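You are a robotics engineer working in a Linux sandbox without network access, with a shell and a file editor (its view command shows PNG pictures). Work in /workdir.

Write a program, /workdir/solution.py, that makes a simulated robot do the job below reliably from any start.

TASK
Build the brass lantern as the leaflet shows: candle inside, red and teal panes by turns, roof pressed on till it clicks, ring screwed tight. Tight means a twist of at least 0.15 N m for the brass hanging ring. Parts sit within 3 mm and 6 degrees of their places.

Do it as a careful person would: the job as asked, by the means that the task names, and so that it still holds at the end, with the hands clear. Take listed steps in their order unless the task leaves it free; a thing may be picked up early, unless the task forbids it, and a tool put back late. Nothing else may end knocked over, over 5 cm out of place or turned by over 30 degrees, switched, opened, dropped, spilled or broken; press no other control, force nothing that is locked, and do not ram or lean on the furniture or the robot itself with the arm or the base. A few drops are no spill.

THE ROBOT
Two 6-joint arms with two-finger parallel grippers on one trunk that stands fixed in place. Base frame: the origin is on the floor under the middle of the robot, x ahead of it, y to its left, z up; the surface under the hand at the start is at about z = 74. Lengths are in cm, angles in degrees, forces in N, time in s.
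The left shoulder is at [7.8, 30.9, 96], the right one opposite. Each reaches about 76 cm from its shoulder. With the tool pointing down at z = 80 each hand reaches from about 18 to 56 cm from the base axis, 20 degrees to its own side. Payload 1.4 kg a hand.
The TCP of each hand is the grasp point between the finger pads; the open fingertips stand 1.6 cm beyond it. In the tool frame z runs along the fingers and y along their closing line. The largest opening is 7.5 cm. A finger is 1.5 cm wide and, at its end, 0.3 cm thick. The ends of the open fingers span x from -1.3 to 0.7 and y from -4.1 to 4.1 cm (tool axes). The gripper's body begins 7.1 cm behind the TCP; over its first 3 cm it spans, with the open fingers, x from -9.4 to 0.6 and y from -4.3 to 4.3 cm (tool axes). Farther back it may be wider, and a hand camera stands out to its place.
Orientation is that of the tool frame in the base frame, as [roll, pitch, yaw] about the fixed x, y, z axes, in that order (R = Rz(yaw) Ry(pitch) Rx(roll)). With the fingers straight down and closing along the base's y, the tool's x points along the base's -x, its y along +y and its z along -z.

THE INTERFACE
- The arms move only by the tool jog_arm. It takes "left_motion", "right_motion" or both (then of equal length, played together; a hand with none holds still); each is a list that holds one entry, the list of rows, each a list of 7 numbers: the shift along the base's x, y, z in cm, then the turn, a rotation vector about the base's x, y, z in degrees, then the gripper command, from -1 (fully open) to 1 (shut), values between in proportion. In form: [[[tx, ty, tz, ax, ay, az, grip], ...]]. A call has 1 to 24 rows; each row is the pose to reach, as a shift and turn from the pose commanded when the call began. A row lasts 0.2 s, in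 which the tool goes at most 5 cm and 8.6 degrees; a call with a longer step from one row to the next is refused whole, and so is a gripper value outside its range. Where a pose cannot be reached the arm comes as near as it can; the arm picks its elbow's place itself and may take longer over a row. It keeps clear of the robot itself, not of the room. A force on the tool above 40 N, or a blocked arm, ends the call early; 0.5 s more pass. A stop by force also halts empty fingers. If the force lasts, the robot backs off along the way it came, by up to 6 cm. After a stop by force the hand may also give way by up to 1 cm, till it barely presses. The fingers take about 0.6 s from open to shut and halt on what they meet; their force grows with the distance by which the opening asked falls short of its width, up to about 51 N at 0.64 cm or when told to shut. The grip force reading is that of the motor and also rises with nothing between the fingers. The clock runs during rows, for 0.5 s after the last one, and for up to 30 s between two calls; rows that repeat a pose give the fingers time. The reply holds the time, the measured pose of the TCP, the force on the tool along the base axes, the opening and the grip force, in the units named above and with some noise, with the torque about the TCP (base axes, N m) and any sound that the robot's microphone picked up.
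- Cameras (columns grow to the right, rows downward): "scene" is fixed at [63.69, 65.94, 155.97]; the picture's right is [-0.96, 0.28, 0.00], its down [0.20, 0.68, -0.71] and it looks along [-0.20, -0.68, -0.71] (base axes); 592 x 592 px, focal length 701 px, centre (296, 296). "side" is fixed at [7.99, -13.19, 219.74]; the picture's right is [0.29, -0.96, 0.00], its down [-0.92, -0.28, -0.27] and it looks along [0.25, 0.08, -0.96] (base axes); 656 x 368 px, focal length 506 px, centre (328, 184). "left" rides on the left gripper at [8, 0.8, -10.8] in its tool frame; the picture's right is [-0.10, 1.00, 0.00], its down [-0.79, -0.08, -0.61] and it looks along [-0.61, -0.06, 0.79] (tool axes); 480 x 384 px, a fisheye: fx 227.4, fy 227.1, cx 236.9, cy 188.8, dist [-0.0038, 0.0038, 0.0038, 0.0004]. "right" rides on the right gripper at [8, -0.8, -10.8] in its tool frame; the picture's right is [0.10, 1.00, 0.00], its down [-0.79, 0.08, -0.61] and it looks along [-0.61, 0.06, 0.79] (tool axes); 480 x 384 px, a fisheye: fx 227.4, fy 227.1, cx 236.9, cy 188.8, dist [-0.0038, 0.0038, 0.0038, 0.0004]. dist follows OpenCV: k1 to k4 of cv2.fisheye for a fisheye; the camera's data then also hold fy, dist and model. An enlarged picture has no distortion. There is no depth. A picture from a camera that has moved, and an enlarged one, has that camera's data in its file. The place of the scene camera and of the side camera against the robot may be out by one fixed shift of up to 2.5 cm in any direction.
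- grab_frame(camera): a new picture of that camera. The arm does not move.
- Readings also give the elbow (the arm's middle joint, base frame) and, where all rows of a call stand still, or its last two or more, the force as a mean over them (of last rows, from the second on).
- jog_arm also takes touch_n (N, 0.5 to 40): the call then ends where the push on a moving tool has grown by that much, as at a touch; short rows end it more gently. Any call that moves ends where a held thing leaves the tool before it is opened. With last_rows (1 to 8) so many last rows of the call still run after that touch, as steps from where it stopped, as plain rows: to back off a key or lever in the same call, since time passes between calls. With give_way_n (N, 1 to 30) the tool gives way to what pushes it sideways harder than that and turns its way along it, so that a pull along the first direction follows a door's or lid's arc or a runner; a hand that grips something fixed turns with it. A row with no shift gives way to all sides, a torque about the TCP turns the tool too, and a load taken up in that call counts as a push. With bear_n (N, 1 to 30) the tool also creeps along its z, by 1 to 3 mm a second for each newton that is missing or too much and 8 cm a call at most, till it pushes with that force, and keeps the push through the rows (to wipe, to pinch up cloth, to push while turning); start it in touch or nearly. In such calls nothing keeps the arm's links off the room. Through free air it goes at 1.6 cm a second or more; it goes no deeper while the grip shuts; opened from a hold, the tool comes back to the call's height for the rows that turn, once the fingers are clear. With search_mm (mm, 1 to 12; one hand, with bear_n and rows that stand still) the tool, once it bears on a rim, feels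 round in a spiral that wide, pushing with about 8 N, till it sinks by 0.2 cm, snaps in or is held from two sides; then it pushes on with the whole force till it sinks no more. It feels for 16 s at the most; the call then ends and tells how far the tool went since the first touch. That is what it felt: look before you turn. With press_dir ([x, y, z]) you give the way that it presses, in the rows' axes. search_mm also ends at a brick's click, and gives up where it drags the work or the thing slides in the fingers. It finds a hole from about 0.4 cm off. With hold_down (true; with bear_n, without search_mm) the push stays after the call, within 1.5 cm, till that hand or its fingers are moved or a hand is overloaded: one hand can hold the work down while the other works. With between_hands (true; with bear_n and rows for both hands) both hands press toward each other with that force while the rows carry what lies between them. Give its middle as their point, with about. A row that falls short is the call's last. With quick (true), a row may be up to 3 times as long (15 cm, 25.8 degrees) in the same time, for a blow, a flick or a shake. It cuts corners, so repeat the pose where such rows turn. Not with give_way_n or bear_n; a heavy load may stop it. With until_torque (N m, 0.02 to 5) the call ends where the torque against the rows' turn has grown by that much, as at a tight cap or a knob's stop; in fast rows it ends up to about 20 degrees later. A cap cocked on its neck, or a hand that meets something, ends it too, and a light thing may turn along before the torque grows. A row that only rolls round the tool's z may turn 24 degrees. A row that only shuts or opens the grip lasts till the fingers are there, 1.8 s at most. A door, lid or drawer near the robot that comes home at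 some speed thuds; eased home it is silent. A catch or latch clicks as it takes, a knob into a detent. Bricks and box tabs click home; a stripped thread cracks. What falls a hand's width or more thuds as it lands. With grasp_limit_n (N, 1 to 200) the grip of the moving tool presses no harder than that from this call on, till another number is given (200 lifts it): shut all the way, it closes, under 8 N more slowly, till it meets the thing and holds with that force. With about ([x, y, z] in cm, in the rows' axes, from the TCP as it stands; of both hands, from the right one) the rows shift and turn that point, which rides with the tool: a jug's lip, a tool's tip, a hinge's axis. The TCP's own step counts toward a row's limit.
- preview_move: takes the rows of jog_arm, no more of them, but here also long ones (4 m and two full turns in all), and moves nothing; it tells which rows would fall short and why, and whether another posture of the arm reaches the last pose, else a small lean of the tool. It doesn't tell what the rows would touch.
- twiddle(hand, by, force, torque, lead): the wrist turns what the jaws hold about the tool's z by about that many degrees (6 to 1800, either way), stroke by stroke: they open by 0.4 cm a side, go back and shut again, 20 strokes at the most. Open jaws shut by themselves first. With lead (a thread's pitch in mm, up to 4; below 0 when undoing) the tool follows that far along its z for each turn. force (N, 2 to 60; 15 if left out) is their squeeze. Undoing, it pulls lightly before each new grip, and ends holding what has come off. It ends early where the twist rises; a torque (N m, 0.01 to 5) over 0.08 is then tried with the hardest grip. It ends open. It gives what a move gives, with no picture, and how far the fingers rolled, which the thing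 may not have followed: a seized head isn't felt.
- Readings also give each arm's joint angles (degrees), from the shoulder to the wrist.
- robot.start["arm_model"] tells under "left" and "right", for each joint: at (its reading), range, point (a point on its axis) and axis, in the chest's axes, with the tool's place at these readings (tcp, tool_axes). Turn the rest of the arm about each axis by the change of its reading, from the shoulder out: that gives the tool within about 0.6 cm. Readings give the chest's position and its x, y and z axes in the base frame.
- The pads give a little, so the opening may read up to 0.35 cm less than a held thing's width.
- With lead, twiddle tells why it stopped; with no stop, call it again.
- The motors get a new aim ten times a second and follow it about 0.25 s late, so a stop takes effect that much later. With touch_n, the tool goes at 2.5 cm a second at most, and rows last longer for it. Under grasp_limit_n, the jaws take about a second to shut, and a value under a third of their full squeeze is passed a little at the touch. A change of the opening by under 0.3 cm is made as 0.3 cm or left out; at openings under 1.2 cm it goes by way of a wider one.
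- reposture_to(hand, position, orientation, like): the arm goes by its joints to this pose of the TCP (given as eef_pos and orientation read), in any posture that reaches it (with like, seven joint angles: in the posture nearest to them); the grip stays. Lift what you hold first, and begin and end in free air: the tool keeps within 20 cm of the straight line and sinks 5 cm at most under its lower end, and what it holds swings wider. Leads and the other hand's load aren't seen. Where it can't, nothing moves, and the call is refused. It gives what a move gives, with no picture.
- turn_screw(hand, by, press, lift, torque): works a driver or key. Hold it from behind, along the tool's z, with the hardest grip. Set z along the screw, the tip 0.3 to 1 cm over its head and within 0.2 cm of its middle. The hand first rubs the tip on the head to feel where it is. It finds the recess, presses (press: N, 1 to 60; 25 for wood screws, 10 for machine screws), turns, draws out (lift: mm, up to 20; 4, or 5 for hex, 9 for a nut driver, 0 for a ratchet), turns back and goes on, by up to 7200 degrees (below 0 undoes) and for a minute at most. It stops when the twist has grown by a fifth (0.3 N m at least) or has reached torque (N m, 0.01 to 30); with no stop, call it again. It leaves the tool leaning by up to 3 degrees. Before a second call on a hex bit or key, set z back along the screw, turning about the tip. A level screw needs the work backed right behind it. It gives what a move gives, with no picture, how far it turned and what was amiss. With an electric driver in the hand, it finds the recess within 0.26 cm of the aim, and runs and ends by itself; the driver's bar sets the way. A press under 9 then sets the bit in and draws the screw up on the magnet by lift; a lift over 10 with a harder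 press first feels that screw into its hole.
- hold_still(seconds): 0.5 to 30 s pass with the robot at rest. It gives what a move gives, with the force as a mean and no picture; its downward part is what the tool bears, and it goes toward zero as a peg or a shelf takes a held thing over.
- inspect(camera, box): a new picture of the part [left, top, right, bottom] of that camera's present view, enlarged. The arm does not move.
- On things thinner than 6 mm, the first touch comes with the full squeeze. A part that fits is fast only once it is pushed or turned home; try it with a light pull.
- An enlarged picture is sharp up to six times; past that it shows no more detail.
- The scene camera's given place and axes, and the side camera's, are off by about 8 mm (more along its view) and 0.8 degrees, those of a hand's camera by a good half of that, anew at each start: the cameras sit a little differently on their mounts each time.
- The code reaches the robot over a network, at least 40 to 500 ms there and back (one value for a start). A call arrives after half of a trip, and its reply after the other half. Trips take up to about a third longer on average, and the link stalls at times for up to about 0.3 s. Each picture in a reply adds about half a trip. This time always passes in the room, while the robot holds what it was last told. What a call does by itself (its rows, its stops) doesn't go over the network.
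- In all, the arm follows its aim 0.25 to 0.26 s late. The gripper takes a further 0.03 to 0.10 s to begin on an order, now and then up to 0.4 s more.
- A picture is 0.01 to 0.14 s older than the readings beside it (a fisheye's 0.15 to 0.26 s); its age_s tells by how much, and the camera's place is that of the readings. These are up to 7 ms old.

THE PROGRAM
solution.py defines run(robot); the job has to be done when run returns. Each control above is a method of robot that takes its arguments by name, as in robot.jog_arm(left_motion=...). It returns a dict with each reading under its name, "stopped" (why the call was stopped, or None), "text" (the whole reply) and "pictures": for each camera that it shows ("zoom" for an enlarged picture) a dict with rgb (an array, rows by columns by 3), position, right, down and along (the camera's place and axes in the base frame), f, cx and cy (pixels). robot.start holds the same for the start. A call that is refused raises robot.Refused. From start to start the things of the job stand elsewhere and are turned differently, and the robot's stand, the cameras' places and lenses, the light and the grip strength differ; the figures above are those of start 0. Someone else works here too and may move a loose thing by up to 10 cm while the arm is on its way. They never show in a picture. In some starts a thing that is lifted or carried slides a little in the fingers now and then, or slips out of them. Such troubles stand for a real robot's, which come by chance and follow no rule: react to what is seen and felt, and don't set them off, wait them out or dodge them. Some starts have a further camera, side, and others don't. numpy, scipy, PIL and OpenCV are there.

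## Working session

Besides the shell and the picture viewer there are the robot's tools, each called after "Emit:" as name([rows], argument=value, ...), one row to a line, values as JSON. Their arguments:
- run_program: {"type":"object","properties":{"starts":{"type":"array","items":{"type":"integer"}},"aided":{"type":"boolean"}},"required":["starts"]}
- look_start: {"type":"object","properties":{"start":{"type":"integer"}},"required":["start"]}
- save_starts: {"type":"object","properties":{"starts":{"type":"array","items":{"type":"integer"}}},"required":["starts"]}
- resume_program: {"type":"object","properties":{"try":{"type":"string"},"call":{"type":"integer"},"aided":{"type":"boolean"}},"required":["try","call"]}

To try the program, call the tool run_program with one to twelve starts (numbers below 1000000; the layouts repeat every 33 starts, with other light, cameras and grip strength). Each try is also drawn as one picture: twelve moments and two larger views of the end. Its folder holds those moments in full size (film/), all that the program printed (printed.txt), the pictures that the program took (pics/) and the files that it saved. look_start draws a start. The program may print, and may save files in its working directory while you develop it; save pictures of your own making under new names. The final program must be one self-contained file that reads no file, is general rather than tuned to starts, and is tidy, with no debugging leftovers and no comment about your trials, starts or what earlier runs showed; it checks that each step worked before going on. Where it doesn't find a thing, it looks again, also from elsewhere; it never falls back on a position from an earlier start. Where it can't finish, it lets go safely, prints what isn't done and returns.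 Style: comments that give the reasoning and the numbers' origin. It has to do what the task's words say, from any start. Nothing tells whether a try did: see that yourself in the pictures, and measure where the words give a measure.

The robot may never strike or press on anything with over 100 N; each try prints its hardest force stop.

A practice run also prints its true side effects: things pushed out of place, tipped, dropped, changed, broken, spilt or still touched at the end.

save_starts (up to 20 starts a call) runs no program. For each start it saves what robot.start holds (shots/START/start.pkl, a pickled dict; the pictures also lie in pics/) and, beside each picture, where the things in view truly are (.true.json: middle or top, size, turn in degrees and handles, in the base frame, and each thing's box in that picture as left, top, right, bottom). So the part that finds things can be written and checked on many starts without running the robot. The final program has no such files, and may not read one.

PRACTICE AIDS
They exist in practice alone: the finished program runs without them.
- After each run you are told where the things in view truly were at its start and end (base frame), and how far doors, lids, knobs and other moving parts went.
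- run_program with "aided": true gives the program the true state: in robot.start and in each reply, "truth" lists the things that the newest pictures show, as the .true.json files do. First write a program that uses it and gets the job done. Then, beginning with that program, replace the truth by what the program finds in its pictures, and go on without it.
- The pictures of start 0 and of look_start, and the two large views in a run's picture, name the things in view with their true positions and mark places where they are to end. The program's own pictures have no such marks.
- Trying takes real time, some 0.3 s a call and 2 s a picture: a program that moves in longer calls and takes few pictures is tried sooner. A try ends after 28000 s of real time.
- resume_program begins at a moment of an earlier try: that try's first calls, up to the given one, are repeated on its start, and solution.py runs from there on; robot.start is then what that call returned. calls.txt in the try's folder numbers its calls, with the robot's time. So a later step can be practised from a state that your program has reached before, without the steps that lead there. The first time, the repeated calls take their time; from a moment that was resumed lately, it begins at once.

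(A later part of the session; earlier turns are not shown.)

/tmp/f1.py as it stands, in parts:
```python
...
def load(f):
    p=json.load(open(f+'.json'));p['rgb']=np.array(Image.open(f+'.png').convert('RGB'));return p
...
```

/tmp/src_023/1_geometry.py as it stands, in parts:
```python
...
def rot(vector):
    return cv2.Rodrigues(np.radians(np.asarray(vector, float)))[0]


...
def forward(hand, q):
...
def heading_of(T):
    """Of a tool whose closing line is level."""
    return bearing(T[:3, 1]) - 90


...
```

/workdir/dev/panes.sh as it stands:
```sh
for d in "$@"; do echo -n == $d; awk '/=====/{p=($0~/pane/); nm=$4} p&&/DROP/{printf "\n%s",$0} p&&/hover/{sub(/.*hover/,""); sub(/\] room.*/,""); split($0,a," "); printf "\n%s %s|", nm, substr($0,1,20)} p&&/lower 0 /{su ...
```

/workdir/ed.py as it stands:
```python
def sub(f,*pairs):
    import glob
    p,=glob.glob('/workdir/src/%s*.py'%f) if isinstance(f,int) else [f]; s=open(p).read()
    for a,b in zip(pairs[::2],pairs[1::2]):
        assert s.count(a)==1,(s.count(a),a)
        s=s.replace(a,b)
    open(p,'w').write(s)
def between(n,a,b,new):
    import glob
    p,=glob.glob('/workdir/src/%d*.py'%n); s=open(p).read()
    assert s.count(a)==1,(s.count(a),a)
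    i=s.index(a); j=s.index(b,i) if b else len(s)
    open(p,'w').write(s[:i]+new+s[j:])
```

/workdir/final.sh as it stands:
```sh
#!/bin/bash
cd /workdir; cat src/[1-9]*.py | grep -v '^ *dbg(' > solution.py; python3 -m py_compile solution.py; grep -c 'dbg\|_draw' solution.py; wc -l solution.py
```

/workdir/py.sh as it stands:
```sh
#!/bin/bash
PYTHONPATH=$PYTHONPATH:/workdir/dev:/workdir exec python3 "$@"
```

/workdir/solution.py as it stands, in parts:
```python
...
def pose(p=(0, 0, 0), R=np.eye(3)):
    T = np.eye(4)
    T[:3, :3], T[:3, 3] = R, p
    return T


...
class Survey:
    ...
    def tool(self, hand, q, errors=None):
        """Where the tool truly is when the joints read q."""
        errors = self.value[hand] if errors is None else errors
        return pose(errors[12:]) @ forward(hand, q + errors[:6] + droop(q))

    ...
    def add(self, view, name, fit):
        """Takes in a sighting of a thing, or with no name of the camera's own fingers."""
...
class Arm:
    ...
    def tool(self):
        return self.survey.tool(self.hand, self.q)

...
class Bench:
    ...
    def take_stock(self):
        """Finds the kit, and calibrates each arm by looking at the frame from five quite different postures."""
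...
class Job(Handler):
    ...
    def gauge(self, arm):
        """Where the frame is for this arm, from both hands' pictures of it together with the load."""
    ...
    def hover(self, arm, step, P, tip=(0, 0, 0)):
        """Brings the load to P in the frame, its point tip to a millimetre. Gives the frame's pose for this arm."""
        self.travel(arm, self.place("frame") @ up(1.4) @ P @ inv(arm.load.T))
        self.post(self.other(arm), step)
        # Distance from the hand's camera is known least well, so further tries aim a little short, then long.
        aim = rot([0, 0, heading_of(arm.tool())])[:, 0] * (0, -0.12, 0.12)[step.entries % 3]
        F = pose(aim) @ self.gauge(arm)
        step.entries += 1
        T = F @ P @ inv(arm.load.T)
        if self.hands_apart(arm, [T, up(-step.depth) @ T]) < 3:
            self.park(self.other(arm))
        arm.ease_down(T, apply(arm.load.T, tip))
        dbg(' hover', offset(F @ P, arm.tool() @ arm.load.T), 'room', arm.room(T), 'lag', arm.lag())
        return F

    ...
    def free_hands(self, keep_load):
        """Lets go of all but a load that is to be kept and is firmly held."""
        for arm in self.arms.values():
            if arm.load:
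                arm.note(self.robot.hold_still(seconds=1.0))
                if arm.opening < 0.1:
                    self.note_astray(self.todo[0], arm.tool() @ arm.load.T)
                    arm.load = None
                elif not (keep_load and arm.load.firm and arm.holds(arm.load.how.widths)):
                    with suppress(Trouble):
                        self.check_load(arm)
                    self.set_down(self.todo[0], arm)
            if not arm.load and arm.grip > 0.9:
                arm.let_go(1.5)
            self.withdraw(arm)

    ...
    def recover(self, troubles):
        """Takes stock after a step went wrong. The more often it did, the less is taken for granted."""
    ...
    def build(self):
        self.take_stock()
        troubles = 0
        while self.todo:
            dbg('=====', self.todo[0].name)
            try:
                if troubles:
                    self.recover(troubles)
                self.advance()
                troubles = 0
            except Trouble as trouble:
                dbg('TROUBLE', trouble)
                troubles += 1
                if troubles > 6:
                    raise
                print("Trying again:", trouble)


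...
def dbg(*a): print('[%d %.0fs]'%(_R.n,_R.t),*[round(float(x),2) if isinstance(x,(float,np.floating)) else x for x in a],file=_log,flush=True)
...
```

Emit:
run_program(starts=[66,67,68,70,71,72,73,74,75,76,78,81])

```text
start 66: the program ran to its end; ended at 743 s after 520 calls; force stops 0; side effects: none; picture: runs/023_start66/film.png
truly, at the start (base frame, cm): brass lantern frame middle [63.0, -15.6, 79.6], turned 83.0 degrees; short battery candle middle [36.1, -29.3, 78.3], turned -64.0 degrees; red glass pane middle [50.0, 25.4, 79.4], turned -112.0 degrees; teal glass pane middle [59.3, 21.8, 79.4], turned -112.0 degrees; red glass pane middle [47.1, 18.0, 79.4], turned -112.0 degrees; teal glass pane middle [56.4, 14.3, 79.4], turned -112.0 degrees; red glass pane middle [44.1, 10.5, 79.4], turned -112.0 degrees; teal glass pane middle [53.4, 6.9, 79.4], turned -112.0 degrees; red glass bead middle [33.9, -15.2, 75.2], turned 62.0 degrees; brass lantern roof middle [57.3, -41.8, 79.3], turned -31.0 degrees; brass hanging ring middle [41.9, -42.5, 76.6], turned 103.0 degrees; fox lid middle [38.0, 77.0, 75.8], turned -84.0 degrees; pane rack middle [51.7, 16.1, 75.1], turned -112.0 degrees
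truly, at the end (base frame, cm): brass lantern frame middle [44.9, -8.1, 79.6], turned 37.0 degrees; short battery candle middle [45.0, -8.2, 80.1], turned -115.0 degrees; red glass pane middle [42.7, -13.5, 80.4], turned 158.0 degrees; teal glass pane middle [48.4, -12.7, 80.4], turned -142.0 degrees; red glass pane middle [41.4, -3.4, 80.4], turned -142.0 degrees; teal glass pane middle [39.1, -8.7, 80.4], turned -83.0 degrees; red glass pane middle [50.7, -7.3, 80.4], turned 97.0 degrees; teal glass pane middle [47.3, -2.7, 80.4], turned 157.0 degrees; red glass bead middle [45.0, -8.1, 93.3], turned 56.0 degrees; brass lantern roof middle [44.9, -8.1, 89.9], turned 37.0 degrees; brass hanging ring middle [44.9, -8.1, 97.1], turned 98.0 degrees; pane rack middle [51.6, 16.2, 75.1], turned -111.0 degrees
The lantern is built.

start 67: the program ran to its end; ended at 806 s after 543 calls; force stops 0; side effects: none; picture: runs/023_start67/film.png
truly, at the start (base frame, cm): brass lantern frame middle [57.8, 2.3, 79.6], turned 155.0 degrees; short battery candle middle [32.0, -11.8, 78.3], turned 126.0 degrees; red glass pane middle [41.8, 43.2, 79.4], turned -121.0 degrees; teal glass pane middle [50.4, 38.0, 79.4], turned -121.0 degrees; red glass pane middle [37.7, 36.3, 79.4], turned -121.0 degrees; teal glass pane middle [46.3, 31.2, 79.4], turned -121.0 degrees; red glass pane middle [33.6, 29.5, 79.4], turned -121.0 degrees; teal glass pane middle [42.2, 24.3, 79.4], turned -121.0 degrees; red glass bead middle [42.9, -23.3, 75.2], turned 32.0 degrees; brass lantern roof middle [61.5, -21.3, 79.3], turned -180.0 degrees; brass hanging ring middle [32.2, -28.2, 76.6], turned -166.0 degrees; pane rack middle [42.0, 33.8, 75.1], turned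 -121.0 degrees
truly, at the end (base frame, cm): brass lantern frame middle [47.2, 2.8, 79.6], turned 170.0 degrees; short battery candle middle [47.3, 2.8, 80.1], turned 117.0 degrees; red glass pane middle [51.7, -1.0, 80.4], turned -130.0 degrees; teal glass pane middle [52.7, 4.8, 80.4], turned -70.0 degrees; red glass pane middle [41.8, 0.9, 80.4], turned -70.0 degrees; teal glass pane middle [46.2, -2.9, 80.4], turned 170.0 degrees; red glass pane middle [48.3, 8.5, 80.4], turned 170.0 degrees; teal glass pane middle [42.8, 6.6, 80.4], turned -130.0 degrees; red glass bead middle [47.2, 2.7, 93.3], turned 80.0 degrees; brass lantern roof middle [47.2, 2.8, 89.9], turned -130.0 degrees; brass hanging ring middle [47.2, 2.8, 97.1], turned -61.0 degrees; pane rack middle [42.0, 33.8, 75.1], turned -121.0 degrees
Trying again: the teal pane missed its groove
Trying again: the roof isn't where it was
The lantern is built.

start 68: the program ran to its end; ended at 743 s after 515 calls; force stops 0; side effects: none; picture: runs/023_start68/film.png
truly, at the start (base frame, cm): brass lantern frame middle [55.9, -2.7, 79.6], turned 117.0 degrees; short battery candle middle [47.4, -17.2, 78.3], turned 179.0 degrees; red glass pane middle [43.8, 37.2, 79.4], turned -99.0 degrees; teal glass pane middle [53.7, 35.7, 79.4], turned -99.0 degrees; red glass pane middle [42.6, 29.3, 79.4], turned -99.0 degrees; teal glass pane middle [52.5, 27.8, 79.4], turned -99.0 degrees; red glass pane middle [41.4, 21.4, 79.4], turned -99.0 degrees; teal glass pane middle [51.3, 19.9, 79.4], turned -99.0 degrees; red glass bead middle [43.7, -28.2, 75.2], turned 33.0 degrees; brass lantern roof middle [71.3, -33.6, 79.3], turned 105.0 degrees; brass hanging ring middle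 [51.5, -27.3, 76.6], turned -140.0 degrees; pane rack middle [47.5, 28.5, 75.1], turned -99.0 degrees
truly, at the end (base frame, cm): brass lantern frame middle [46.0, 1.2, 79.6], turned 113.0 degrees; short battery candle middle [46.0, 1.2, 80.1], turned -171.0 degrees; red glass pane middle [50.6, -2.3, 80.4], turned -126.0 degrees; teal glass pane middle [51.2, 3.5, 80.4], turned -67.0 degrees; red glass pane middle [40.6, -1.1, 80.4], turned -67.0 degrees; teal glass pane middle [45.3, -4.6, 80.4], turned 173.0 degrees; red glass pane middle [46.7, 6.9, 80.4], turned 173.0 degrees; teal glass pane middle [41.3, 4.7, 80.4], turned -126.0 degrees; red glass bead middle [46.0, 1.1, 93.3], turned 72.0 degrees; brass lantern roof middle [46.0, 1.2, 89.9], turned 173.0 degrees; brass hanging ring middle [46.0, 1.2, 97.1], turned -143.0 degrees; pane rack middle [47.5, 28.5, 75.1], turned -98.0 degrees
The lantern is built.

start 70: the program ran to its end; ended at 819 s after 495 calls; force stops 0; side effects: none; picture: runs/023_start70/film.png
truly, at the start (base frame, cm): brass lantern frame middle [51.0, 9.9, 79.6], turned -96.0 degrees; short battery candle middle [36.9, -12.1, 78.3], turned -33.0 degrees; red glass pane middle [38.5, 40.7, 79.4], turned -72.0 degrees; teal glass pane middle [48.0, 43.8, 79.4], turned -72.0 degrees; red glass pane middle [41.0, 33.1, 79.4], turned -72.0 degrees; teal glass pane middle [50.5, 36.2, 79.4], turned -72.0 degrees; red glass pane middle [43.5, 25.5, 79.4], turned -72.0 degrees; teal glass pane middle [53.0, 28.6, 79.4], turned -72.0 degrees; red glass bead middle [29.2, -6.3, 75.2], turned -93.0 degrees; brass lantern roof middle [52.4, -24.8, 79.3], turned -10.0 degrees; brass hanging ring middle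 [31.8, -27.0, 76.6], turned 125.0 degrees; pane rack middle [45.7, 34.6, 75.1], turned -72.0 degrees
truly, at the end (base frame, cm): brass lantern frame middle [45.1, 4.4, 79.6], turned -123.0 degrees; short battery candle middle [45.2, 4.3, 80.1], turned -37.0 degrees; red glass pane middle [44.9, -1.4, 80.4], turned 177.0 degrees; teal glass pane middle [50.0, 1.2, 80.4], turned -123.0 degrees; red glass pane middle [40.2, 7.5, 80.4], turned -123.0 degrees; teal glass pane middle [40.0, 1.7, 80.4], turned -63.0 degrees; red glass pane middle [50.3, 7.0, 80.4], turned -63.0 degrees; teal glass pane middle [45.5, 10.1, 80.4], turned 177.0 degrees; red glass bead middle [45.1, 4.4, 93.3], turned -110.0 degrees; brass lantern roof middle [45.1, 4.4, 89.9], turned 57.0 degrees; brass hanging ring middle [45.1, 4.4, 97.1], turned -147.0 degrees; pane rack middle [45.7, 34.6, 75.1], turned -72.0 degrees
The lantern is built.

start 71: the program ran to its end; ended at 876 s after 542 calls; force stops 0; side effects: none; picture: runs/023_start71/film.png
truly, at the start (base frame, cm): brass lantern frame middle [45.6, -3.9, 79.6], turned 106.0 degrees; short battery candle middle [38.1, -26.9, 78.3], turned -80.0 degrees; red glass pane middle [38.5, 27.9, 79.4], turned -60.0 degrees; teal glass pane middle [47.2, 32.9, 79.4], turned -60.0 degrees; red glass pane middle [42.5, 21.0, 79.4], turned -60.0 degrees; teal glass pane middle [51.2, 26.0, 79.4], turned -60.0 degrees; red glass pane middle [46.6, 14.1, 79.4], turned -60.0 degrees; teal glass pane middle [55.2, 19.1, 79.4], turned -60.0 degrees; red glass bead middle [43.2, -34.2, 75.2], turned 127.0 degrees; brass lantern roof middle [57.1, -25.7, 79.3], turned 75.0 degrees; brass hanging ring middle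 [40.5, -40.5, 76.6], turned -75.0 degrees; pane rack middle [46.9, 23.5, 75.1], turned -60.0 degrees
truly, at the end (base frame, cm): brass lantern frame middle [44.1, -2.1, 79.6], turned 101.0 degrees; teal glass pane middle [49.8, -1.1, 80.4], turned -79.0 degrees; red glass pane middle [38.4, -3.2, 80.4], turned -79.0 degrees; teal glass pane middle [42.1, -7.6, 80.4], turned 161.0 degrees; red glass pane middle [46.0, 3.3, 80.4], turned 161.0 degrees; teal glass pane middle [40.3, 2.3, 80.4], turned -139.0 degrees; red glass bead middle [44.1, -2.1, 93.3], turned 102.0 degrees; brass lantern roof middle [44.1, -2.1, 89.9], turned 101.0 degrees; brass hanging ring middle [44.1, -2.1, 97.1], turned -80.0 degrees; pane rack middle [46.8, 23.5, 75.1], turned -60.0 degrees
Trying again: the bead has slipped
The lantern is built.

start 72: the program ran to its end; ended at 883 s after 508 calls; force stops 0; side effects: none; picture: runs/023_start72/film.png
truly, at the start (base frame, cm): brass lantern frame middle [46.3, 9.0, 79.6], turned -1.0 degrees; short battery candle middle [40.4, -5.4, 78.3], turned -50.0 degrees; red glass pane middle [42.0, 44.7, 79.4], turned -126.0 degrees; teal glass pane middle [50.0, 38.7, 79.4], turned -126.0 degrees; red glass pane middle [37.2, 38.2, 79.4], turned -126.0 degrees; teal glass pane middle [45.3, 32.3, 79.4], turned -126.0 degrees; red glass pane middle [32.5, 31.8, 79.4], turned -126.0 degrees; teal glass pane middle [40.6, 25.8, 79.4], turned -126.0 degrees; red glass bead middle [32.7, -14.3, 75.2], turned 148.0 degrees; brass lantern roof middle [53.5, -11.7, 79.3], turned -1.0 degrees; brass hanging ring middle [47.7, -38.2, 76.6], turned -18.0 degrees; pane rack middle [41.3, 35.2, 75.1], turned -126.0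 degrees
truly, at the end (base frame, cm): brass lantern frame middle [46.3, 9.0, 79.6], turned -1.0 degrees; short battery candle middle [46.3, 9.1, 80.1], turned -54.0 degrees; red glass pane middle [46.2, 3.3, 80.4], turned 179.0 degrees; teal glass pane middle [51.2, 6.0, 80.4], turned -121.0 degrees; red glass pane middle [41.3, 12.0, 80.4], turned -121.0 degrees; teal glass pane middle [41.2, 6.2, 80.4], turned -61.0 degrees; red glass pane middle [51.4, 11.8, 80.4], turned -61.0 degrees; teal glass pane middle [46.3, 14.9, 80.4], turned 179.0 degrees; red glass bead middle [46.3, 9.1, 93.3], turned 147.0 degrees; brass lantern roof middle [46.3, 9.0, 89.9], turned 59.0 degrees; brass hanging ring middle [46.3, 9.0, 97.1], turned 39.0 degrees; pane rack middle [41.3, 35.3, 75.1], turned -126.0 degrees
Trying again: the red pane missed its groove
The lantern is built.

start 73: the program ran to its end; ended at 761 s after 512 calls; force stops 0; side effects: none; picture: runs/023_start73/film.png
truly, at the start (base frame, cm): brass lantern frame middle [52.4, 5.2, 79.6], turned -40.0 degrees; short battery candle middle [31.7, -7.9, 78.3], turned -115.0 degrees; red glass pane middle [41.5, 38.8, 79.4], turned -92.0 degrees; teal glass pane middle [51.5, 38.5, 79.4], turned -92.0 degrees; red glass pane middle [41.2, 30.8, 79.4], turned -92.0 degrees; teal glass pane middle [51.2, 30.5, 79.4], turned -92.0 degrees; red glass pane middle [41.0, 22.9, 79.4], turned -92.0 degrees; teal glass pane middle [50.9, 22.5, 79.4], turned -92.0 degrees; red glass bead middle [38.5, -16.1, 75.2], turned -169.0 degrees; brass lantern roof middle [56.4, -15.7, 79.3], turned 89.0 degrees; brass hanging ring middle [39.2, -27.9, 76.6], turned 107.0 degrees; pane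 rack middle [46.2, 30.7, 75.1], turned -92.0 degrees
truly, at the end (base frame, cm): brass lantern frame middle [48.1, 1.8, 79.6], turned -80.0 degrees; short battery candle middle [48.1, 1.9, 80.1], turned -134.0 degrees; red glass pane middle [46.1, -3.6, 80.4], turned 160.0 degrees; teal glass pane middle [51.9, -2.7, 80.4], turned -140.0 degrees; red glass pane middle [44.4, 6.3, 80.4], turned -140.0 degrees; teal glass pane middle [42.4, 0.8, 80.4], turned -80.0 degrees; red glass pane middle [53.9, 2.8, 80.4], turned -80.0 degrees; teal glass pane middle [50.1, 7.3, 80.4], turned 160.0 degrees; red glass bead middle [48.2, 1.8, 93.3], turned -171.0 degrees; brass lantern roof middle [48.1, 1.8, 89.9], turned 100.0 degrees; brass hanging ring middle [48.1, 1.8, 97.1], turned 99.0 degrees; pane rack middle [46.2, 30.7, 75.1], turned -92.0 degrees
Trying again: the candle isn't where it was
The lantern is built.

start 74: the program ran to its end; ended at 768 s after 516 calls; force stops 0; side effects: none; picture: runs/023_start74/film.png
truly, at the start (base frame, cm): brass lantern frame middle [44.2, 5.0, 79.6], turned 110.0 degrees; short battery candle middle [30.9, -11.1, 78.3], turned 29.0 degrees; red glass pane middle [43.8, 44.4, 79.4], turned -115.0 degrees; teal glass pane middle [52.9, 40.2, 79.4], turned -115.0 degrees; red glass pane middle [40.5, 37.1, 79.4], turned -115.0 degrees; teal glass pane middle [49.6, 33.0, 79.4], turned -115.0 degrees; red glass pane middle [37.1, 29.9, 79.4], turned -115.0 degrees; teal glass pane middle [46.2, 25.7, 79.4], turned -115.0 degrees; red glass bead middle [32.9, -20.4, 75.2], turned -17.0 degrees; brass lantern roof middle [49.1, -23.8, 79.3], turned 133.0 degrees; brass hanging ring middle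 [46.3, -41.5, 76.6], turned 27.0 degrees; pane rack middle [45.0, 35.0, 75.1], turned -115.0 degrees
truly, at the end (base frame, cm): brass lantern frame middle [44.0, 5.0, 79.6], turned 108.0 degrees; short battery candle middle [44.1, 5.0, 80.1], turned 20.0 degrees; red glass pane middle [48.2, 1.0, 80.4], turned -132.0 degrees; teal glass pane middle [49.5, 6.8, 80.4], turned -72.0 degrees; red glass pane middle [38.4, 3.3, 80.4], turned -72.0 degrees; teal glass pane middle [42.7, -0.7, 80.4], turned 168.0 degrees; red glass pane middle [45.2, 10.7, 80.4], turned 168.0 degrees; teal glass pane middle [39.6, 8.8, 80.4], turned -132.0 degrees; red glass bead middle [43.9, 5.0, 93.3], turned 16.0 degrees; brass lantern roof middle [44.0, 5.0, 89.9], turned 168.0 degrees; brass hanging ring middle [44.0, 5.0, 97.1], turned 34.0 degrees; pane rack middle [45.0, 35.1, 75.1], turned -115.0 degrees
Trying again: the candle isn't where it was
Trying again: the roof caught on its way in
The lantern is built.

start 75: the program ran to its end; ended at 741 s after 466 calls; force stops 0; side effects: none; picture: runs/023_start75/film.png
truly, at the start (base frame, cm): brass lantern frame middle [41.2, -3.1, 79.6], turned 13.0 degrees; short battery candle middle [47.9, -34.9, 78.3], turned 93.0 degrees; red glass pane middle [35.8, 33.7, 79.4], turned -108.0 degrees; teal glass pane middle [45.3, 30.5, 79.4], turned -108.0 degrees; red glass pane middle [33.3, 26.1, 79.4], turned -108.0 degrees; teal glass pane middle [42.8, 22.9, 79.4], turned -108.0 degrees; red glass pane middle [30.8, 18.5, 79.4], turned -108.0 degrees; teal glass pane middle [40.3, 15.3, 79.4], turned -108.0 degrees; red glass bead middle [35.1, -24.1, 75.2], turned -117.0 degrees; brass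 lantern roof middle [62.3, -24.7, 79.3], turned 25.0 degrees; brass hanging ring middle [40.6, -38.1, 76.6], turned 160.0 degrees; pane rack middle [38.0, 24.5, 75.1], turned -108.0 degrees; lantern leaflet middle [73.5, 8.6, 87.3], turned -85.0 degrees
truly, at the end (base frame, cm): brass lantern frame middle [39.9, -2.5, 79.6], turned -24.0 degrees; short battery candle middle [40.0, -2.6, 80.1], turned 113.0 degrees; red glass pane middle [43.4, -7.2, 80.4], turned -144.0 degrees; teal glass pane middle [45.7, -1.8, 80.4], turned -84.0 degrees; red glass pane middle [34.2, -3.3, 80.4], turned -84.0 degrees; teal glass pane middle [37.5, -7.8, 80.4], turned 156.0 degrees; red glass pane middle [42.3, 2.8, 80.4], turned 156.0 degrees; teal glass pane middle [36.5, 2.1, 80.4], turned -143.0 degrees; red glass bead middle [39.9, -2.6, 93.3], turned -110.0 degrees; brass lantern roof middle [39.9, -2.5, 89.9], turned 36.0 degrees; brass hanging ring middle [39.9, -2.5, 97.1], turned -166.0 degrees; pane rack middle [38.0, 24.5, 75.1], turned -108.0 degrees
The lantern is built.

start 76: the program ran to its end; ended at 679 s after 479 calls; force stops 0; side effects: none; picture: runs/023_start76/film.png
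truly, at the start (base frame, cm): brass lantern frame middle [38.6, -7.0, 79.6], turned -52.0 degrees; short battery candle middle [35.7, -25.5, 78.3], turned -128.0 degrees; red glass pane middle [51.6, 29.5, 79.4], turned -116.0 degrees; teal glass pane middle [60.6, 25.1, 79.4], turned -116.0 degrees; red glass pane middle [48.1, 22.3, 79.4], turned -116.0 degrees; teal glass pane middle [57.1, 17.9, 79.4], turned -116.0 degrees; red glass pane middle [44.6, 15.1, 79.4], turned -116.0 degrees; teal glass pane middle [53.6, 10.7, 79.4], turned -116.0 degrees; red glass bead middle [42.1, -53.3, 75.2], turned 28.0 degrees; brass lantern roof middle [55.4, -37.5, 79.3], turned -72.0 degrees; brass hanging ring middle [35.2, -38.5, 76.6], turned -115.0 degrees; green china spoon middle [48.9, 73.2, 80.3], turned -90.0 degrees; fox lid middle [28.0, 77.0, 75.8], turned -84.0 degrees; bunny lid middle [39.0, 77.0, 76.2], turned -102.0 degrees; pane rack middle [52.6, 20.1, 75.1], turned -116.0 degrees; orange china spoon middle [48.9, 78.4, 80.3], turned -90.0 degrees
truly, at the end (base frame, cm): brass lantern frame middle [38.2, -5.0, 79.6], turned -91.0 degrees; short battery candle middle [38.3, -5.0, 80.1], turned -144.0 degrees; red glass pane middle [35.2, -9.9, 80.4], turned 149.0 degrees; teal glass pane middle [41.0, -10.1, 80.4], turned -151.0 degrees; red glass pane middle [35.5, 0.1, 80.4], turned -151.0 degrees; teal glass pane middle [32.4, -5.0, 80.4], turned -91.0 degrees; red glass pane middle [44.0, -5.1, 80.4], turned -91.0 degrees; teal glass pane middle [41.2, 0.0, 80.4], turned 149.0 degrees; red glass bead middle [38.2, -5.1, 93.3], turned 88.0 degrees; brass lantern roof middle [38.2, -5.0, 89.9], turned -31.0 degrees; brass hanging ring middle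 [38.2, -5.0, 97.1], turned -72.0 degrees; pane rack middle [52.6, 20.1, 75.1], turned -116.0 degrees
The lantern is built.

start 78: the program ran to its end; ended at 703 s after 494 calls; force stops 0; side effects: none; picture: runs/023_start78/film.png
truly, at the start (base frame, cm): brass lantern frame middle [47.3, -4.3, 79.6], turned -112.0 degrees; short battery candle middle [34.6, -21.6, 78.3], turned 123.0 degrees; red glass pane middle [32.0, 31.7, 79.4], turned -91.0 degrees; teal glass pane middle [42.0, 31.4, 79.4], turned -91.0 degrees; red glass pane middle [31.8, 23.7, 79.4], turned -91.0 degrees; teal glass pane middle [41.8, 23.4, 79.4], turned -91.0 degrees; red glass pane middle [31.6, 15.7, 79.4], turned -91.0 degrees; teal glass pane middle [41.6, 15.4, 79.4], turned -91.0 degrees; red glass bead middle [31.9, -30.8, 75.2], turned -142.0 degrees; brass lantern roof middle [52.0, -26.4, 79.3], turned 15.0 degrees; brass hanging ring middle [28.3, -37.8, 76.6], turned -97.0 degrees; pane rack middle [36.8, 23.5, 75.1], turned -91.0 degrees; fox lid middle [28.0, 82.0, 75.8], turned -84.0 degrees; green china spoon middle [48.9, 78.2, 80.3], turned -90.0 degrees; bunny lid middle [39.0, 82.0, 76.2], turned -102.0 degrees
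truly, at the end (base frame, cm): brass lantern frame middle [36.8, -1.7, 79.6], turned -134.0 degrees; short battery candle middle [36.9, -1.7, 80.1], turned 124.0 degrees; red glass pane middle [41.0, -5.8, 80.4], turned -134.0 degrees; teal glass pane middle [42.4, -0.1, 80.4], turned -74.0 degrees; red glass pane middle [31.2, -3.3, 80.4], turned -74.0 degrees; teal glass pane middle [35.5, -7.3, 80.4], turned 166.0 degrees; red glass pane middle [38.3, 3.9, 80.4], turned 166.0 degrees; teal glass pane middle [32.7, 2.3, 80.4], turned -134.0 degrees; red glass bead middle [36.9, -1.7, 93.3], turned -128.0 degrees; brass lantern roof middle [36.8, -1.7, 89.9], turned 46.0 degrees; brass hanging ring middle [36.8, -1.7, 97.1], turned 46.0 degrees; pane rack middle [36.7, 23.5, 75.1], turned -91.0 degrees
Trying again: stopped in row 8 (right hand): the held thing left the tool; the commanded pose is now the measured one
Trying again: stopped in row 4 (right hand): the held thing left the tool; the commanded pose is now the measured one
The lantern is built.

start 81: the program ran to its end; ended at 886 s after 589 calls; force stops 0; side effects: none; picture: runs/023_start81/film.png
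truly, at the start (base frame, cm): brass lantern frame middle [56.8, -7.7, 79.6], turned -152.0 degrees; short battery candle middle [36.8, -15.9, 78.3], turned 82.0 degrees; red glass pane middle [48.1, 35.3, 79.4], turned -91.0 degrees; teal glass pane middle [58.1, 35.2, 79.4], turned -91.0 degrees; red glass pane middle [48.0, 27.3, 79.4], turned -91.0 degrees; teal glass pane middle [58.0, 27.2, 79.4], turned -91.0 degrees; red glass pane middle [47.9, 19.3, 79.4], turned -91.0 degrees; teal glass pane middle [57.9, 19.2, 79.4], turned -91.0 degrees; red glass bead middle [41.8, -8.9, 75.2], turned -162.0 degrees; brass lantern roof middle [52.5, -36.9, 79.3], turned -131.0 degrees; brass hanging ring middle [36.3, -39.0, 76.6], turned 6.0 degrees; pane rack middle [53.0, 27.2, 75.1], turned -91.0 degrees; fox lid middle [33.0, 82.0, 75.8], turned -84.0 degrees
truly, at the end (base frame, cm): brass lantern frame middle [46.1, -0.4, 79.6], turned -72.0 degrees; short battery candle middle [46.2, -0.3, 80.1], turned 130.0 degrees; red glass pane middle [51.6, 1.4, 80.4], turned -73.0 degrees; teal glass pane middle [47.3, 5.3, 80.4], turned 168.0 degrees; red glass pane middle [44.8, -6.1, 80.4], turned -13.0 degrees; teal glass pane middle [50.4, -4.3, 80.4], turned -133.0 degrees; red glass pane middle [41.8, 3.5, 80.4], turned -132.0 degrees; teal glass pane middle [40.6, -2.1, 80.4], turned -72.0 degrees; red glass bead middle [46.1, -0.3, 93.3], turned 167.0 degrees; brass lantern roof middle [46.1, -0.4, 89.9], turned -72.0 degrees; brass hanging ring middle [46.1, -0.4, 97.1], turned 37.0 degrees; pane rack middle [53.0, 27.2, 75.1], turned -91.0 degrees
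Trying again: the teal pane caught on its way in
The lantern is built.
```

```bash
cd /workdir; bash dev/panes.sh runs/023_start{67,72,81}; grep -B14 "TROUBLE the roof" runs/023_start74/log.txt | cut -c1-140; cat runs/023_start*/log.txt | grep corners | sed 's/.*corners//; s/[][]//g' | awk '{for(i=1;i<=NF;i++){a=$i<0?-$i:$i; h[NF" "int(a*20)/20]++}} END{for(k in h) print k, h[k]}' | sort; ls runs/023_start71/film
```

```text
== runs/023_start67
red [ 0.04 -0.06 0.07 |[-0.03 0.09 -0.08] c [-0.09] -> [-0.02 0.07 0.1 ] c [0.07 0.05]
red [ 0.07 -0.02 -0.05 |[ 0.09 -0.01 0.19] c [0.08] -> [-0.13 -0.07 0.04] c [0.1 0.09]
red [ 0.02 -0.04 -0.04 |[ 0.07 -0.03 0.16] c [0.07] -> [-0. 0.06 0.39] c [0.02 0.03]
teal [-0.07 0.04 -0.04 |[ 0.54 -0.33 0.64][ 0.55 -0.27 0.35] c [0.62]
teal [-0.03 0. -0.2 |[ 0.05 -0.12 0.31] c [0.12] -> [ 0.08 -0.05 0.29] c [0. 0.01]
teal [ 0.09 0. 0.04 |[-0.05 -0.02 -0.21] c [0.03] -> [0.03 0.13 0.27] c [0.07 0.05]
teal [ 0.05 0.01 0.04 |[ 0.07 -0.06 0.25] c [0.04] -> [-0.03 -0.04 0.11] c [0.1 0.08]
== runs/023_start72
red [ 0.01 -0.02 -0.19 |[ 0.12 -0.01 0.39] c [0.08] -> [0.01 0.07 0.26] c [0.03 0. ]
red [-0.05 0.08 -0.16 |[ 0.64 -0.21 0.55][ 0.62 -0.17 0.4 ][ 0.65 -0.1 0.35] c [0.63]
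red [ 0.05 0.02 -0.16 |[ 0.02 -0.09 0.17] c [0.07] -> [ 0.07 -0.09 0.18] c [-0.02 0.01]
red [-0.03 -0.02 0.09 |[-0.02 -0. 0.02] c [-0.] -> [0.06 0.11 0.08] c [0.08 0.06]
teal [ 0.01 -0.05 -0.09 |[-0.12 -0.01 0.04] c [0.01] -> [0.01 0.11 0.04] c [0.06 0.07]
teal [ 0.01 0.06 0.09 |[-0.05 -0. 0.02] c [-0.05] -> [-0.02 -0.03 0.22] c [0.08 0.06]
teal [-0.05 -0.06 -0.03 |[ 0.09 -0.04 0.16] c [0.1] -> [-0.01 0.07 -0.02] c [-0.01 0. ]
== runs/023_start81
red [ 0.05 0.01 0.15 |[-0.04 -0.1 -0.12] c [0.09] -> [-0.03 0.03 0.08] c [0.07 0.06]
red [ 0.03 0.02 -0.01 |[ 0.19 -0.05 0.36] c [0.14] -> [ 0.01 0.04 -0.03] c [-0.01 -0.02]
red [ 0.03 0.03 0.18 |[-0.07 -0.19 -0.39] c [0.05] -> [-0.02 0.04 0.19] c [0.01 0.02]
teal [-0. 0. 0.07 |[ 0.32 -0.1 0.69][ 0.31 -0.15 0.72][0.21 0.01 0.69][ 0.18 -0.13 0.69][ 0.41 -0.21 0.67]
teal [ 0.03 0.01 -0.03 |[-0.03 -0.09 0.21] c [0.03] -> [ 0.1 -0.02 -0.07] c [-0.02 0.02]
teal [ 0.03 0.08 0.11 |[ 0.04 -0.06 0.16] c [0.07] -> [ 0.01 -0.02 0.2 ] c [0.06 0.06]
teal [ 0.06 -0. 0.15 |[0.07 0.01 0.21] c [-0.02] -> [0.03 0.11 0.07] c [0.03 0.07]
[314 393s]    locate right roof 0.81 0.95 [-0.14 -0.23 -0.02 -0.22  0.09  0.14]
[317 399s] shut 2.57 [ 0.1  -0.05  0.02  0.42  0.08  0.2 ]
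[319 401s]    locate right roof 0.78 0.9 [-0.08  0.02 -0.02  0.04  0.19 -0.12]
[322 407s]    locate right roof 0.7 0.9 [ 0.04 -0.07 -0.01 -0.07 -0.13 -0.08]
[323 407s]    locate left roof 0.78 0.89 [-0.04  0.04 -0.14  0.19 -0.06 -0.15]
[323 407s]    locate left frame 0.9 0.46 [ 0.05  0.1  -0.13  0.21 -0.12 -0.1 ]
[323 407s]   gauge left [-0.07 -0.02 -0.01 -0.02  0.06 -0.06] [0.04 0.05 0.04]
[324 407s]    locate right roof 0.72 0.94 [-0.    0.    0.   -0.01  0.01 -0.  ]
[324 407s]    locate right frame 0.75 0.12 [ 0.19  0.09  0.03  0.06 -0.21  0.17]
[324 407s]   gauge right [-0.14 -0.08 -0.03 -0.07  0.22 -0.17] [0.05 0.04 0.08]
[329 414s]  hover [-0.06  0.04 -0.02  0.1  -0.07 -0.23] room 3.61 lag [ 0.13 -0.52 -1.12 -0.33 -0.07  0.11]
[330 416s]  lower -0.2 [-0.01  0.07  0.89] [ 1.8 -0.4  1. ]
[331 417s]  lower -0.2 [0.05 0.1  0.88] [1.3 0.6 2.7] 0.5
[332 418s]  lower -0.2 [0.17 0.13 0.82] [ 0.9 -0.3  3.8] 0.5
[332 418s] TROUBLE the roof caught on its way in
1 0 41
1 0.05 27
1 0.1 4
1 0.6 2
2 0 70
2 0.05 65
2 0.1 9
00_0s.png
01_32s.png
02_69s.png
03_112s.png
04_161s.png
05_225s.png
06_309s.png
07_424s.png
08_553s.png
09_648s.png
10_762s.png
11_876s.png
```

View /workdir/runs/023_start71/film.png

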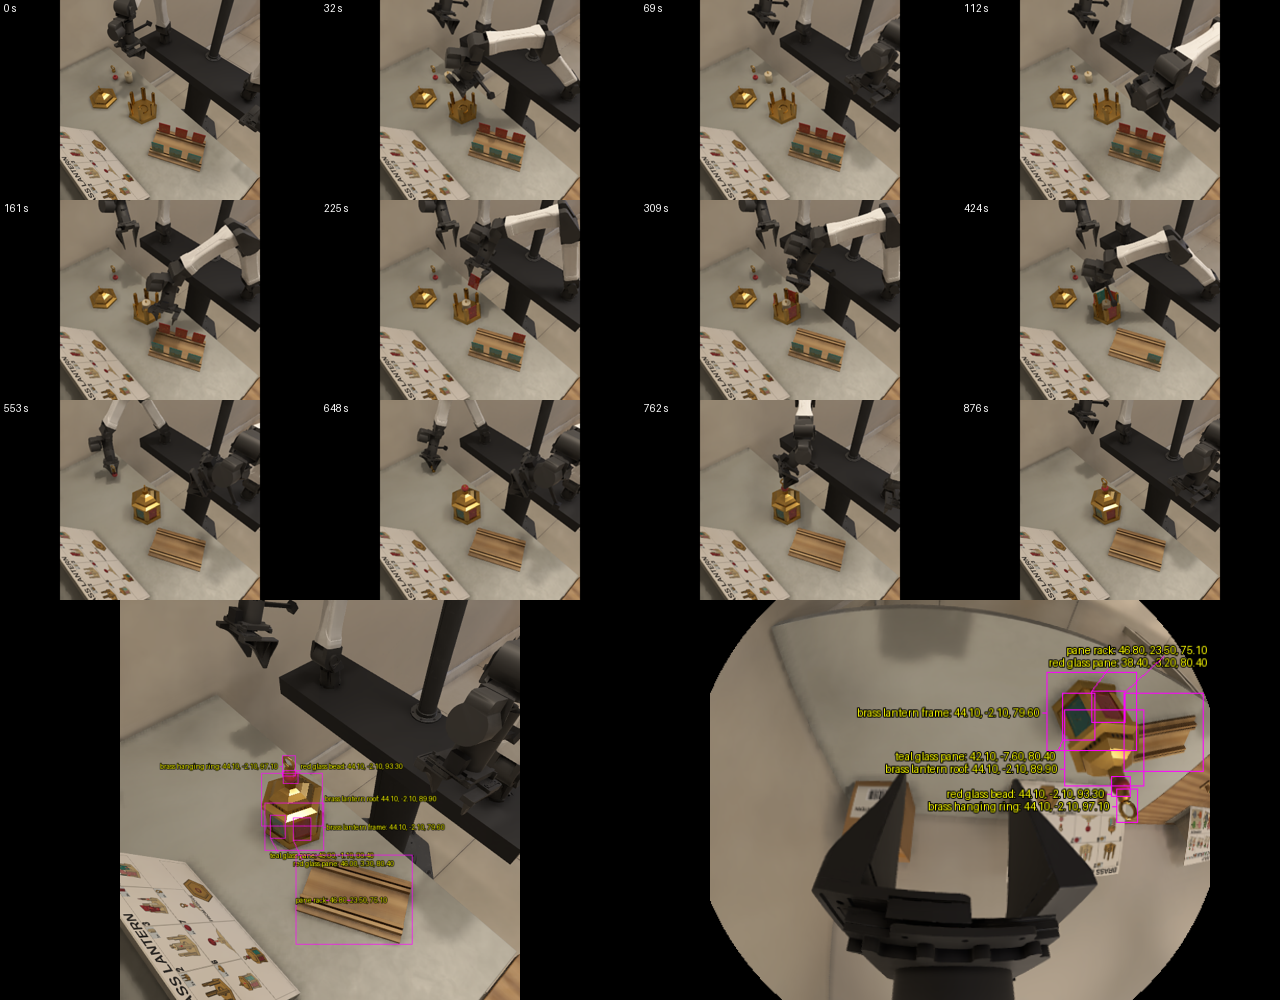

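```bash
cd /workdir && cat > /tmp/t9.py <<'EOF'
import pickle,glob,re,sys,numpy as np,collections
np.set_printoptions(precision=2,suppress=True,linewidth=220,sign=' ',floatmode='fixed')
exec(open('/workdir/src/1_geometry.py').read())
R=collections.defaultdict(list)
for d in sorted(glob.glob('/workdir/runs/023_start*')):
    for l in open(d+'/log.txt'):
        if '=====' in l: name=l.split()[-1]
        if ' hover' in l: k=0
        m=re.match(r'\[(\d+) \d+s\]  lower (\S+) \[(.*?)\] \[.*\]$',l.strip())
        if m:
            A=pickle.load(open('%s/snap/%s.pkl'%(d,m[1]),'rb'))[2]
            B=pickle.load(open('%s/snap/%d.pkl'%(d,int(m[1])-1),'rb'))[2]
            h=[h for h in B if B[h]['load']][0]
            v=rot([0,0,-heading_of(forward(h,A[h]['q']))])@np.array(m[3].split(),float)
            R[name,k].append(v); k+=1
for k,v in R.items(): print(k,len(v),'median',np.median(v,0),'std',np.std(v,0),'min',np.min(v,0),'max',np.max(v,0))
EOF
./py.sh /tmp/t9.py; grep -h tighten runs/023_start*/log.txt | awk '{print}' | cut -c1-100 | tail -22
```

```text
('candle', 0) 12 median [ 0.10  0.06  0.40] std [ 0.10  0.06  0.23] min [-0.02 -0.09  0.14] max [ 0.38  0.14  0.90]
('candle', 1) 12 median [ 0.06  0.06  0.27] std [ 0.03  0.09  0.04] min [ 0.01 -0.06  0.22] max [ 0.11  0.28  0.33]
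('pane', 0) 75 median [ 0.02 -0.03  0.09] std [ 0.12  0.07  0.21] min [-0.09 -0.21 -0.48] max [ 0.65  0.17  0.69]
('pane', 1) 72 median [-0.03  0.01  0.11] std [ 0.07  0.04  0.12] min [-0.17 -0.13 -0.19] max [ 0.11  0.12  0.39]
('pane', 2) 72 median [ 0.04 -0.03  0.14] std [ 0.05  0.07  0.20] min [-0.09 -0.17 -0.12] max [ 0.20  0.17  0.72]
('roof', 0) 13 median [ 0.03  0.01  0.29] std [ 0.05  0.05  0.16] min [ 0.00 -0.11  0.26] max [ 0.16  0.07  0.89]
('bead', 0) 12 median [ 0.01 -0.01  0.11] std [ 0.04  0.03  0.27] min [-0.09 -0.05 -0.47] max [ 0.07  0.06  0.34]
('bead', 1) 12 median [ 0.02  0.01  0.07] std [ 0.04  0.03  0.13] min [-0.06 -0.07 -0.09] max [ 0.07  0.07  0.33]
('ring', 0) 12 median [ 0.03 -0.05  0.56] std [ 0.03  0.04  0.02] min [ 0.00 -0.12  0.54] max [ 0.09  0.04  0.59]
[509 730s]  tighten 1 [-0.17  0.25  0.32] [2.5 0.5 2.6] 0.65 0.05 0.03
[534 792s]  tighten 1 [-0.32 -0.37  0.3 ] [-2.6  1.4  0.4] 0.6 -0.19 0.04
[500 724s]  tighten 1 [ 0.35 -0.22  0.23] [-0.6 -2.6  1.1] 0.6 -0.4 0.03
[501 726s]  tighten 2 [0.08 0.11 0.26] [-0.2 -2.   4. ] 0.6 -1.38 0.03
[502 727s]  tighten 3 [-0.03  0.15  0.25] [0.8 0.4 4.4] 0.6 -2.69 0.03
[503 729s]  tighten 4 [-0.04  0.15  0.3 ] [ 1.2 -0.2  5.6] 0.6 -4.01 0.03
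[486 804s]  tighten 1 [0.18 0.17 0.44] [ 1.2 -2.   2.4] 0.61 -0.2 0.03
[530 860s]  tighten 1 [-0.22  0.35  0.4 ] [1.1 0.1 2.7] 0.62 -0.57 0.05
[498 865s]  tighten 1 [0.19 0.27 0.33] [ 2.  -3.6  3.7] 0.61 -0.08 0.05
[499 744s]  tighten 1 [-0.14  0.2   0.4 ] [2.5 0.3 1.6] 0.65 -0.89 0.04
[507 754s]  tighten 1 [0.52 0.2  0.33] [ 1.2 -3.4  4.3] 0.62 -0.13 0.04
[455 727s]  tighten 1 [ 0.06 -0.05  0.3 ] [ 0.7 -1.2  2.1] 0.61 0.18 0.04
[467 665s]  tighten 1 [-0.06  0.24  0.53] [ 2.3 -0.4  3.4] 0.65 0.68 0.05
[482 690s]  tighten 1 [-0.12  0.02  0.18] [-0.3 -1.3  1.1] 0.59 -0.04 0.04
[483 691s]  tighten 2 [ 0.23 -0.13  0.32] [ 0.4 -1.   3.8] 0.59 -0.48 0.04
[577 870s]  tighten 1 [0.04 0.18 0.16] [-0.2 -1.   2.7] 0.6 -0.5 0.04
[578 872s]  tighten 2 [0.   0.22 0.19] [ 1.  -0.5  4.5] 0.62 -1.68 0.04
[579 873s]  tighten 3 [0.01 0.17 0.35] [ 1.6 -0.4  5.5] 0.6 -2.6 0.04
```

```bash
cd /workdir && cat > /tmp/e.py <<'EOF'
from ed import *
sub(9,
'''        # Distance from the hand's camera is known least well, so further tries aim a little short, then long.
        aim = rot([0, 0, heading_of(arm.tool())])[:, 0] * (0, -0.12, 0.12)[step.entries % 3]
        F = pose(aim) @ self.gauge(arm)
''','''        # Distance from the hand's camera is known least well, so a second entry aims a little short, a third long.
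        # A pane that touches down slides forward as the soft wrist yields, which helps only on the groove's near lip.
        aim = (0, -0.11, 0.12)[step.entries % 3] - 0.07 * ("pane" in step.name)
        F = pose(aim * rot([0, 0, heading_of(arm.tool())])[:, 0]) @ self.gauge(arm)
''')
EOF
./py.sh /tmp/e.py; ./final.sh; cp solution.py /tmp/final_024.py; grep -n '.\{121,\}' solution.py; grep -n -i 'start\b\|trial\|earlier run\|print(\|open(' solution.py | cut -c1-170
cat > /tmp/unused.py <<'EOF'
import re,ast
s=open('/workdir/solution.py').read(); t=ast.parse(s)
names=set()
for n in ast.walk(t):
    if isinstance(n,(ast.FunctionDef,ast.ClassDef)): names.add(n.name)
    if isinstance(n,ast.Name) and isinstance(n.ctx,ast.Store): names.add(n.id)
    if isinstance(n,ast.Attribute) and isinstance(n.ctx,ast.Store): names.add(n.attr)
print([n for n in names if len(re.findall(r'\b%s\b'%n,s))<2])
for f in ast.walk(t):
    if isinstance(f,ast.FunctionDef):
        st={n.id for n in ast.walk(f) if isinstance(n,ast.Name) and isinstance(n.ctx,ast.Store)}|{a.arg for a in f.args.args}
        ld={n.id for n in ast.walk(f) if isinstance(n,ast.Name) and isinstance(n.ctx,ast.Load)}
        if st-ld-{'_','self'}: print(f.name,st-ld-{'_','self'})
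EOF
python3 /tmp/unused.py
```

```text
0
2107 solution.py
98:# Link lengths and joint ranges are those of robot.start["arm_model"], without its fixed third joint.
719:        self.command = read_pose(robot.start, hand)
723:        self.note(robot.start)
796:        """Through joint-space waypoints with an eased start and end."""
810:        start, lag = self.tool(), self.lag()
811:        step, lead = offset(start, T), lag if lead is None else lead
814:        self.play([self.joints(nudge(start, step * s)) + (1 - s) * lag + s * lead for s in shares])
828:        When the arm turns from rising to sinking, friction lets its joints start one after another, which throws
903:        self.pictures = dict(robot.start["pictures"])
904:        self.survey = Survey({camera: (inv(read_pose(robot.start, camera)) if camera in SIDE else np.eye(4))
913:        # Planes round the space known to be free. At first that is the width within which the hands start.
1923:        def start():
1927:            angle = start()
1930:            if abs(start() - angle) > 12:
2092:                print("Trying again:", trouble)
2099:        print("The lantern is built.")
2101:        print("Giving up:", trouble)
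2102:        print("Not done:", ", ".join(step.name for step in job.todo))
['run', 'put_ring', 'put_candle', 'put_pane', 'put_roof', '__add__', 'put_bead']
hold {'pad', 'approach', 'widths', 'tilts', 'force', 'period', 'opening', 'height'}
```

```bash
cd /workdir && cat > /tmp/e.py <<'EOF'
from ed import *
sub(9,
'''        self.take_stock()
        troubles = 0
''','''        troubles = 0
''',
'''                if troubles:
                    self.recover(troubles)
''','''                if self.table is None:
                    self.take_stock()
                elif troubles:
                    self.recover(troubles)
''',
'''            except Trouble as trouble:
                dbg(''','''            except (Trouble, self.robot.Refused) as trouble:
                dbg(''',
'''    except Trouble as trouble:
        print("Giving''','''    except (Trouble, robot.Refused) as trouble:
        print("Giving''',
'''        with suppress(Trouble):
            job.free_hands''','''        with suppress(Trouble, robot.Refused):
            job.free_hands''',
'''        with suppress(Trouble):
            job.park''','''        with suppress(Trouble, robot.Refused):
            job.park''')
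EOF
./py.sh /tmp/e.py; ./final.sh; cp solution.py /tmp/final_024.py; tail -36 solution.py
```

```text
0
2108 solution.py
            self.contents["frame"].pop()
            step.placed = step.fastened = False
            self.note_astray(step, self.place("frame") @ step.seat)
        if troubles > 2 and step.astray is None:
            self.note_astray(step, self.source(step))

    def build(self):
        troubles = 0
        while self.todo:
            try:
                if self.table is None:
                    self.take_stock()
                elif troubles:
                    self.recover(troubles)
                self.advance()
                troubles = 0
            except (Trouble, self.robot.Refused) as trouble:
                troubles += 1
                if troubles > 6:
                    raise
                print("Trying again:", trouble)


def run(robot):
    job = Job(robot)
    try:
        job.build()
        print("The lantern is built.")
    except (Trouble, robot.Refused) as trouble:
        print("Giving up:", trouble)
        print("Not done:", ", ".join(step.name for step in job.todo))
        with suppress(Trouble, robot.Refused):
            job.free_hands(keep_load=False)
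    for arm in job.arms.values():
        with suppress(Trouble, robot.Refused):
            job.park(arm)
```

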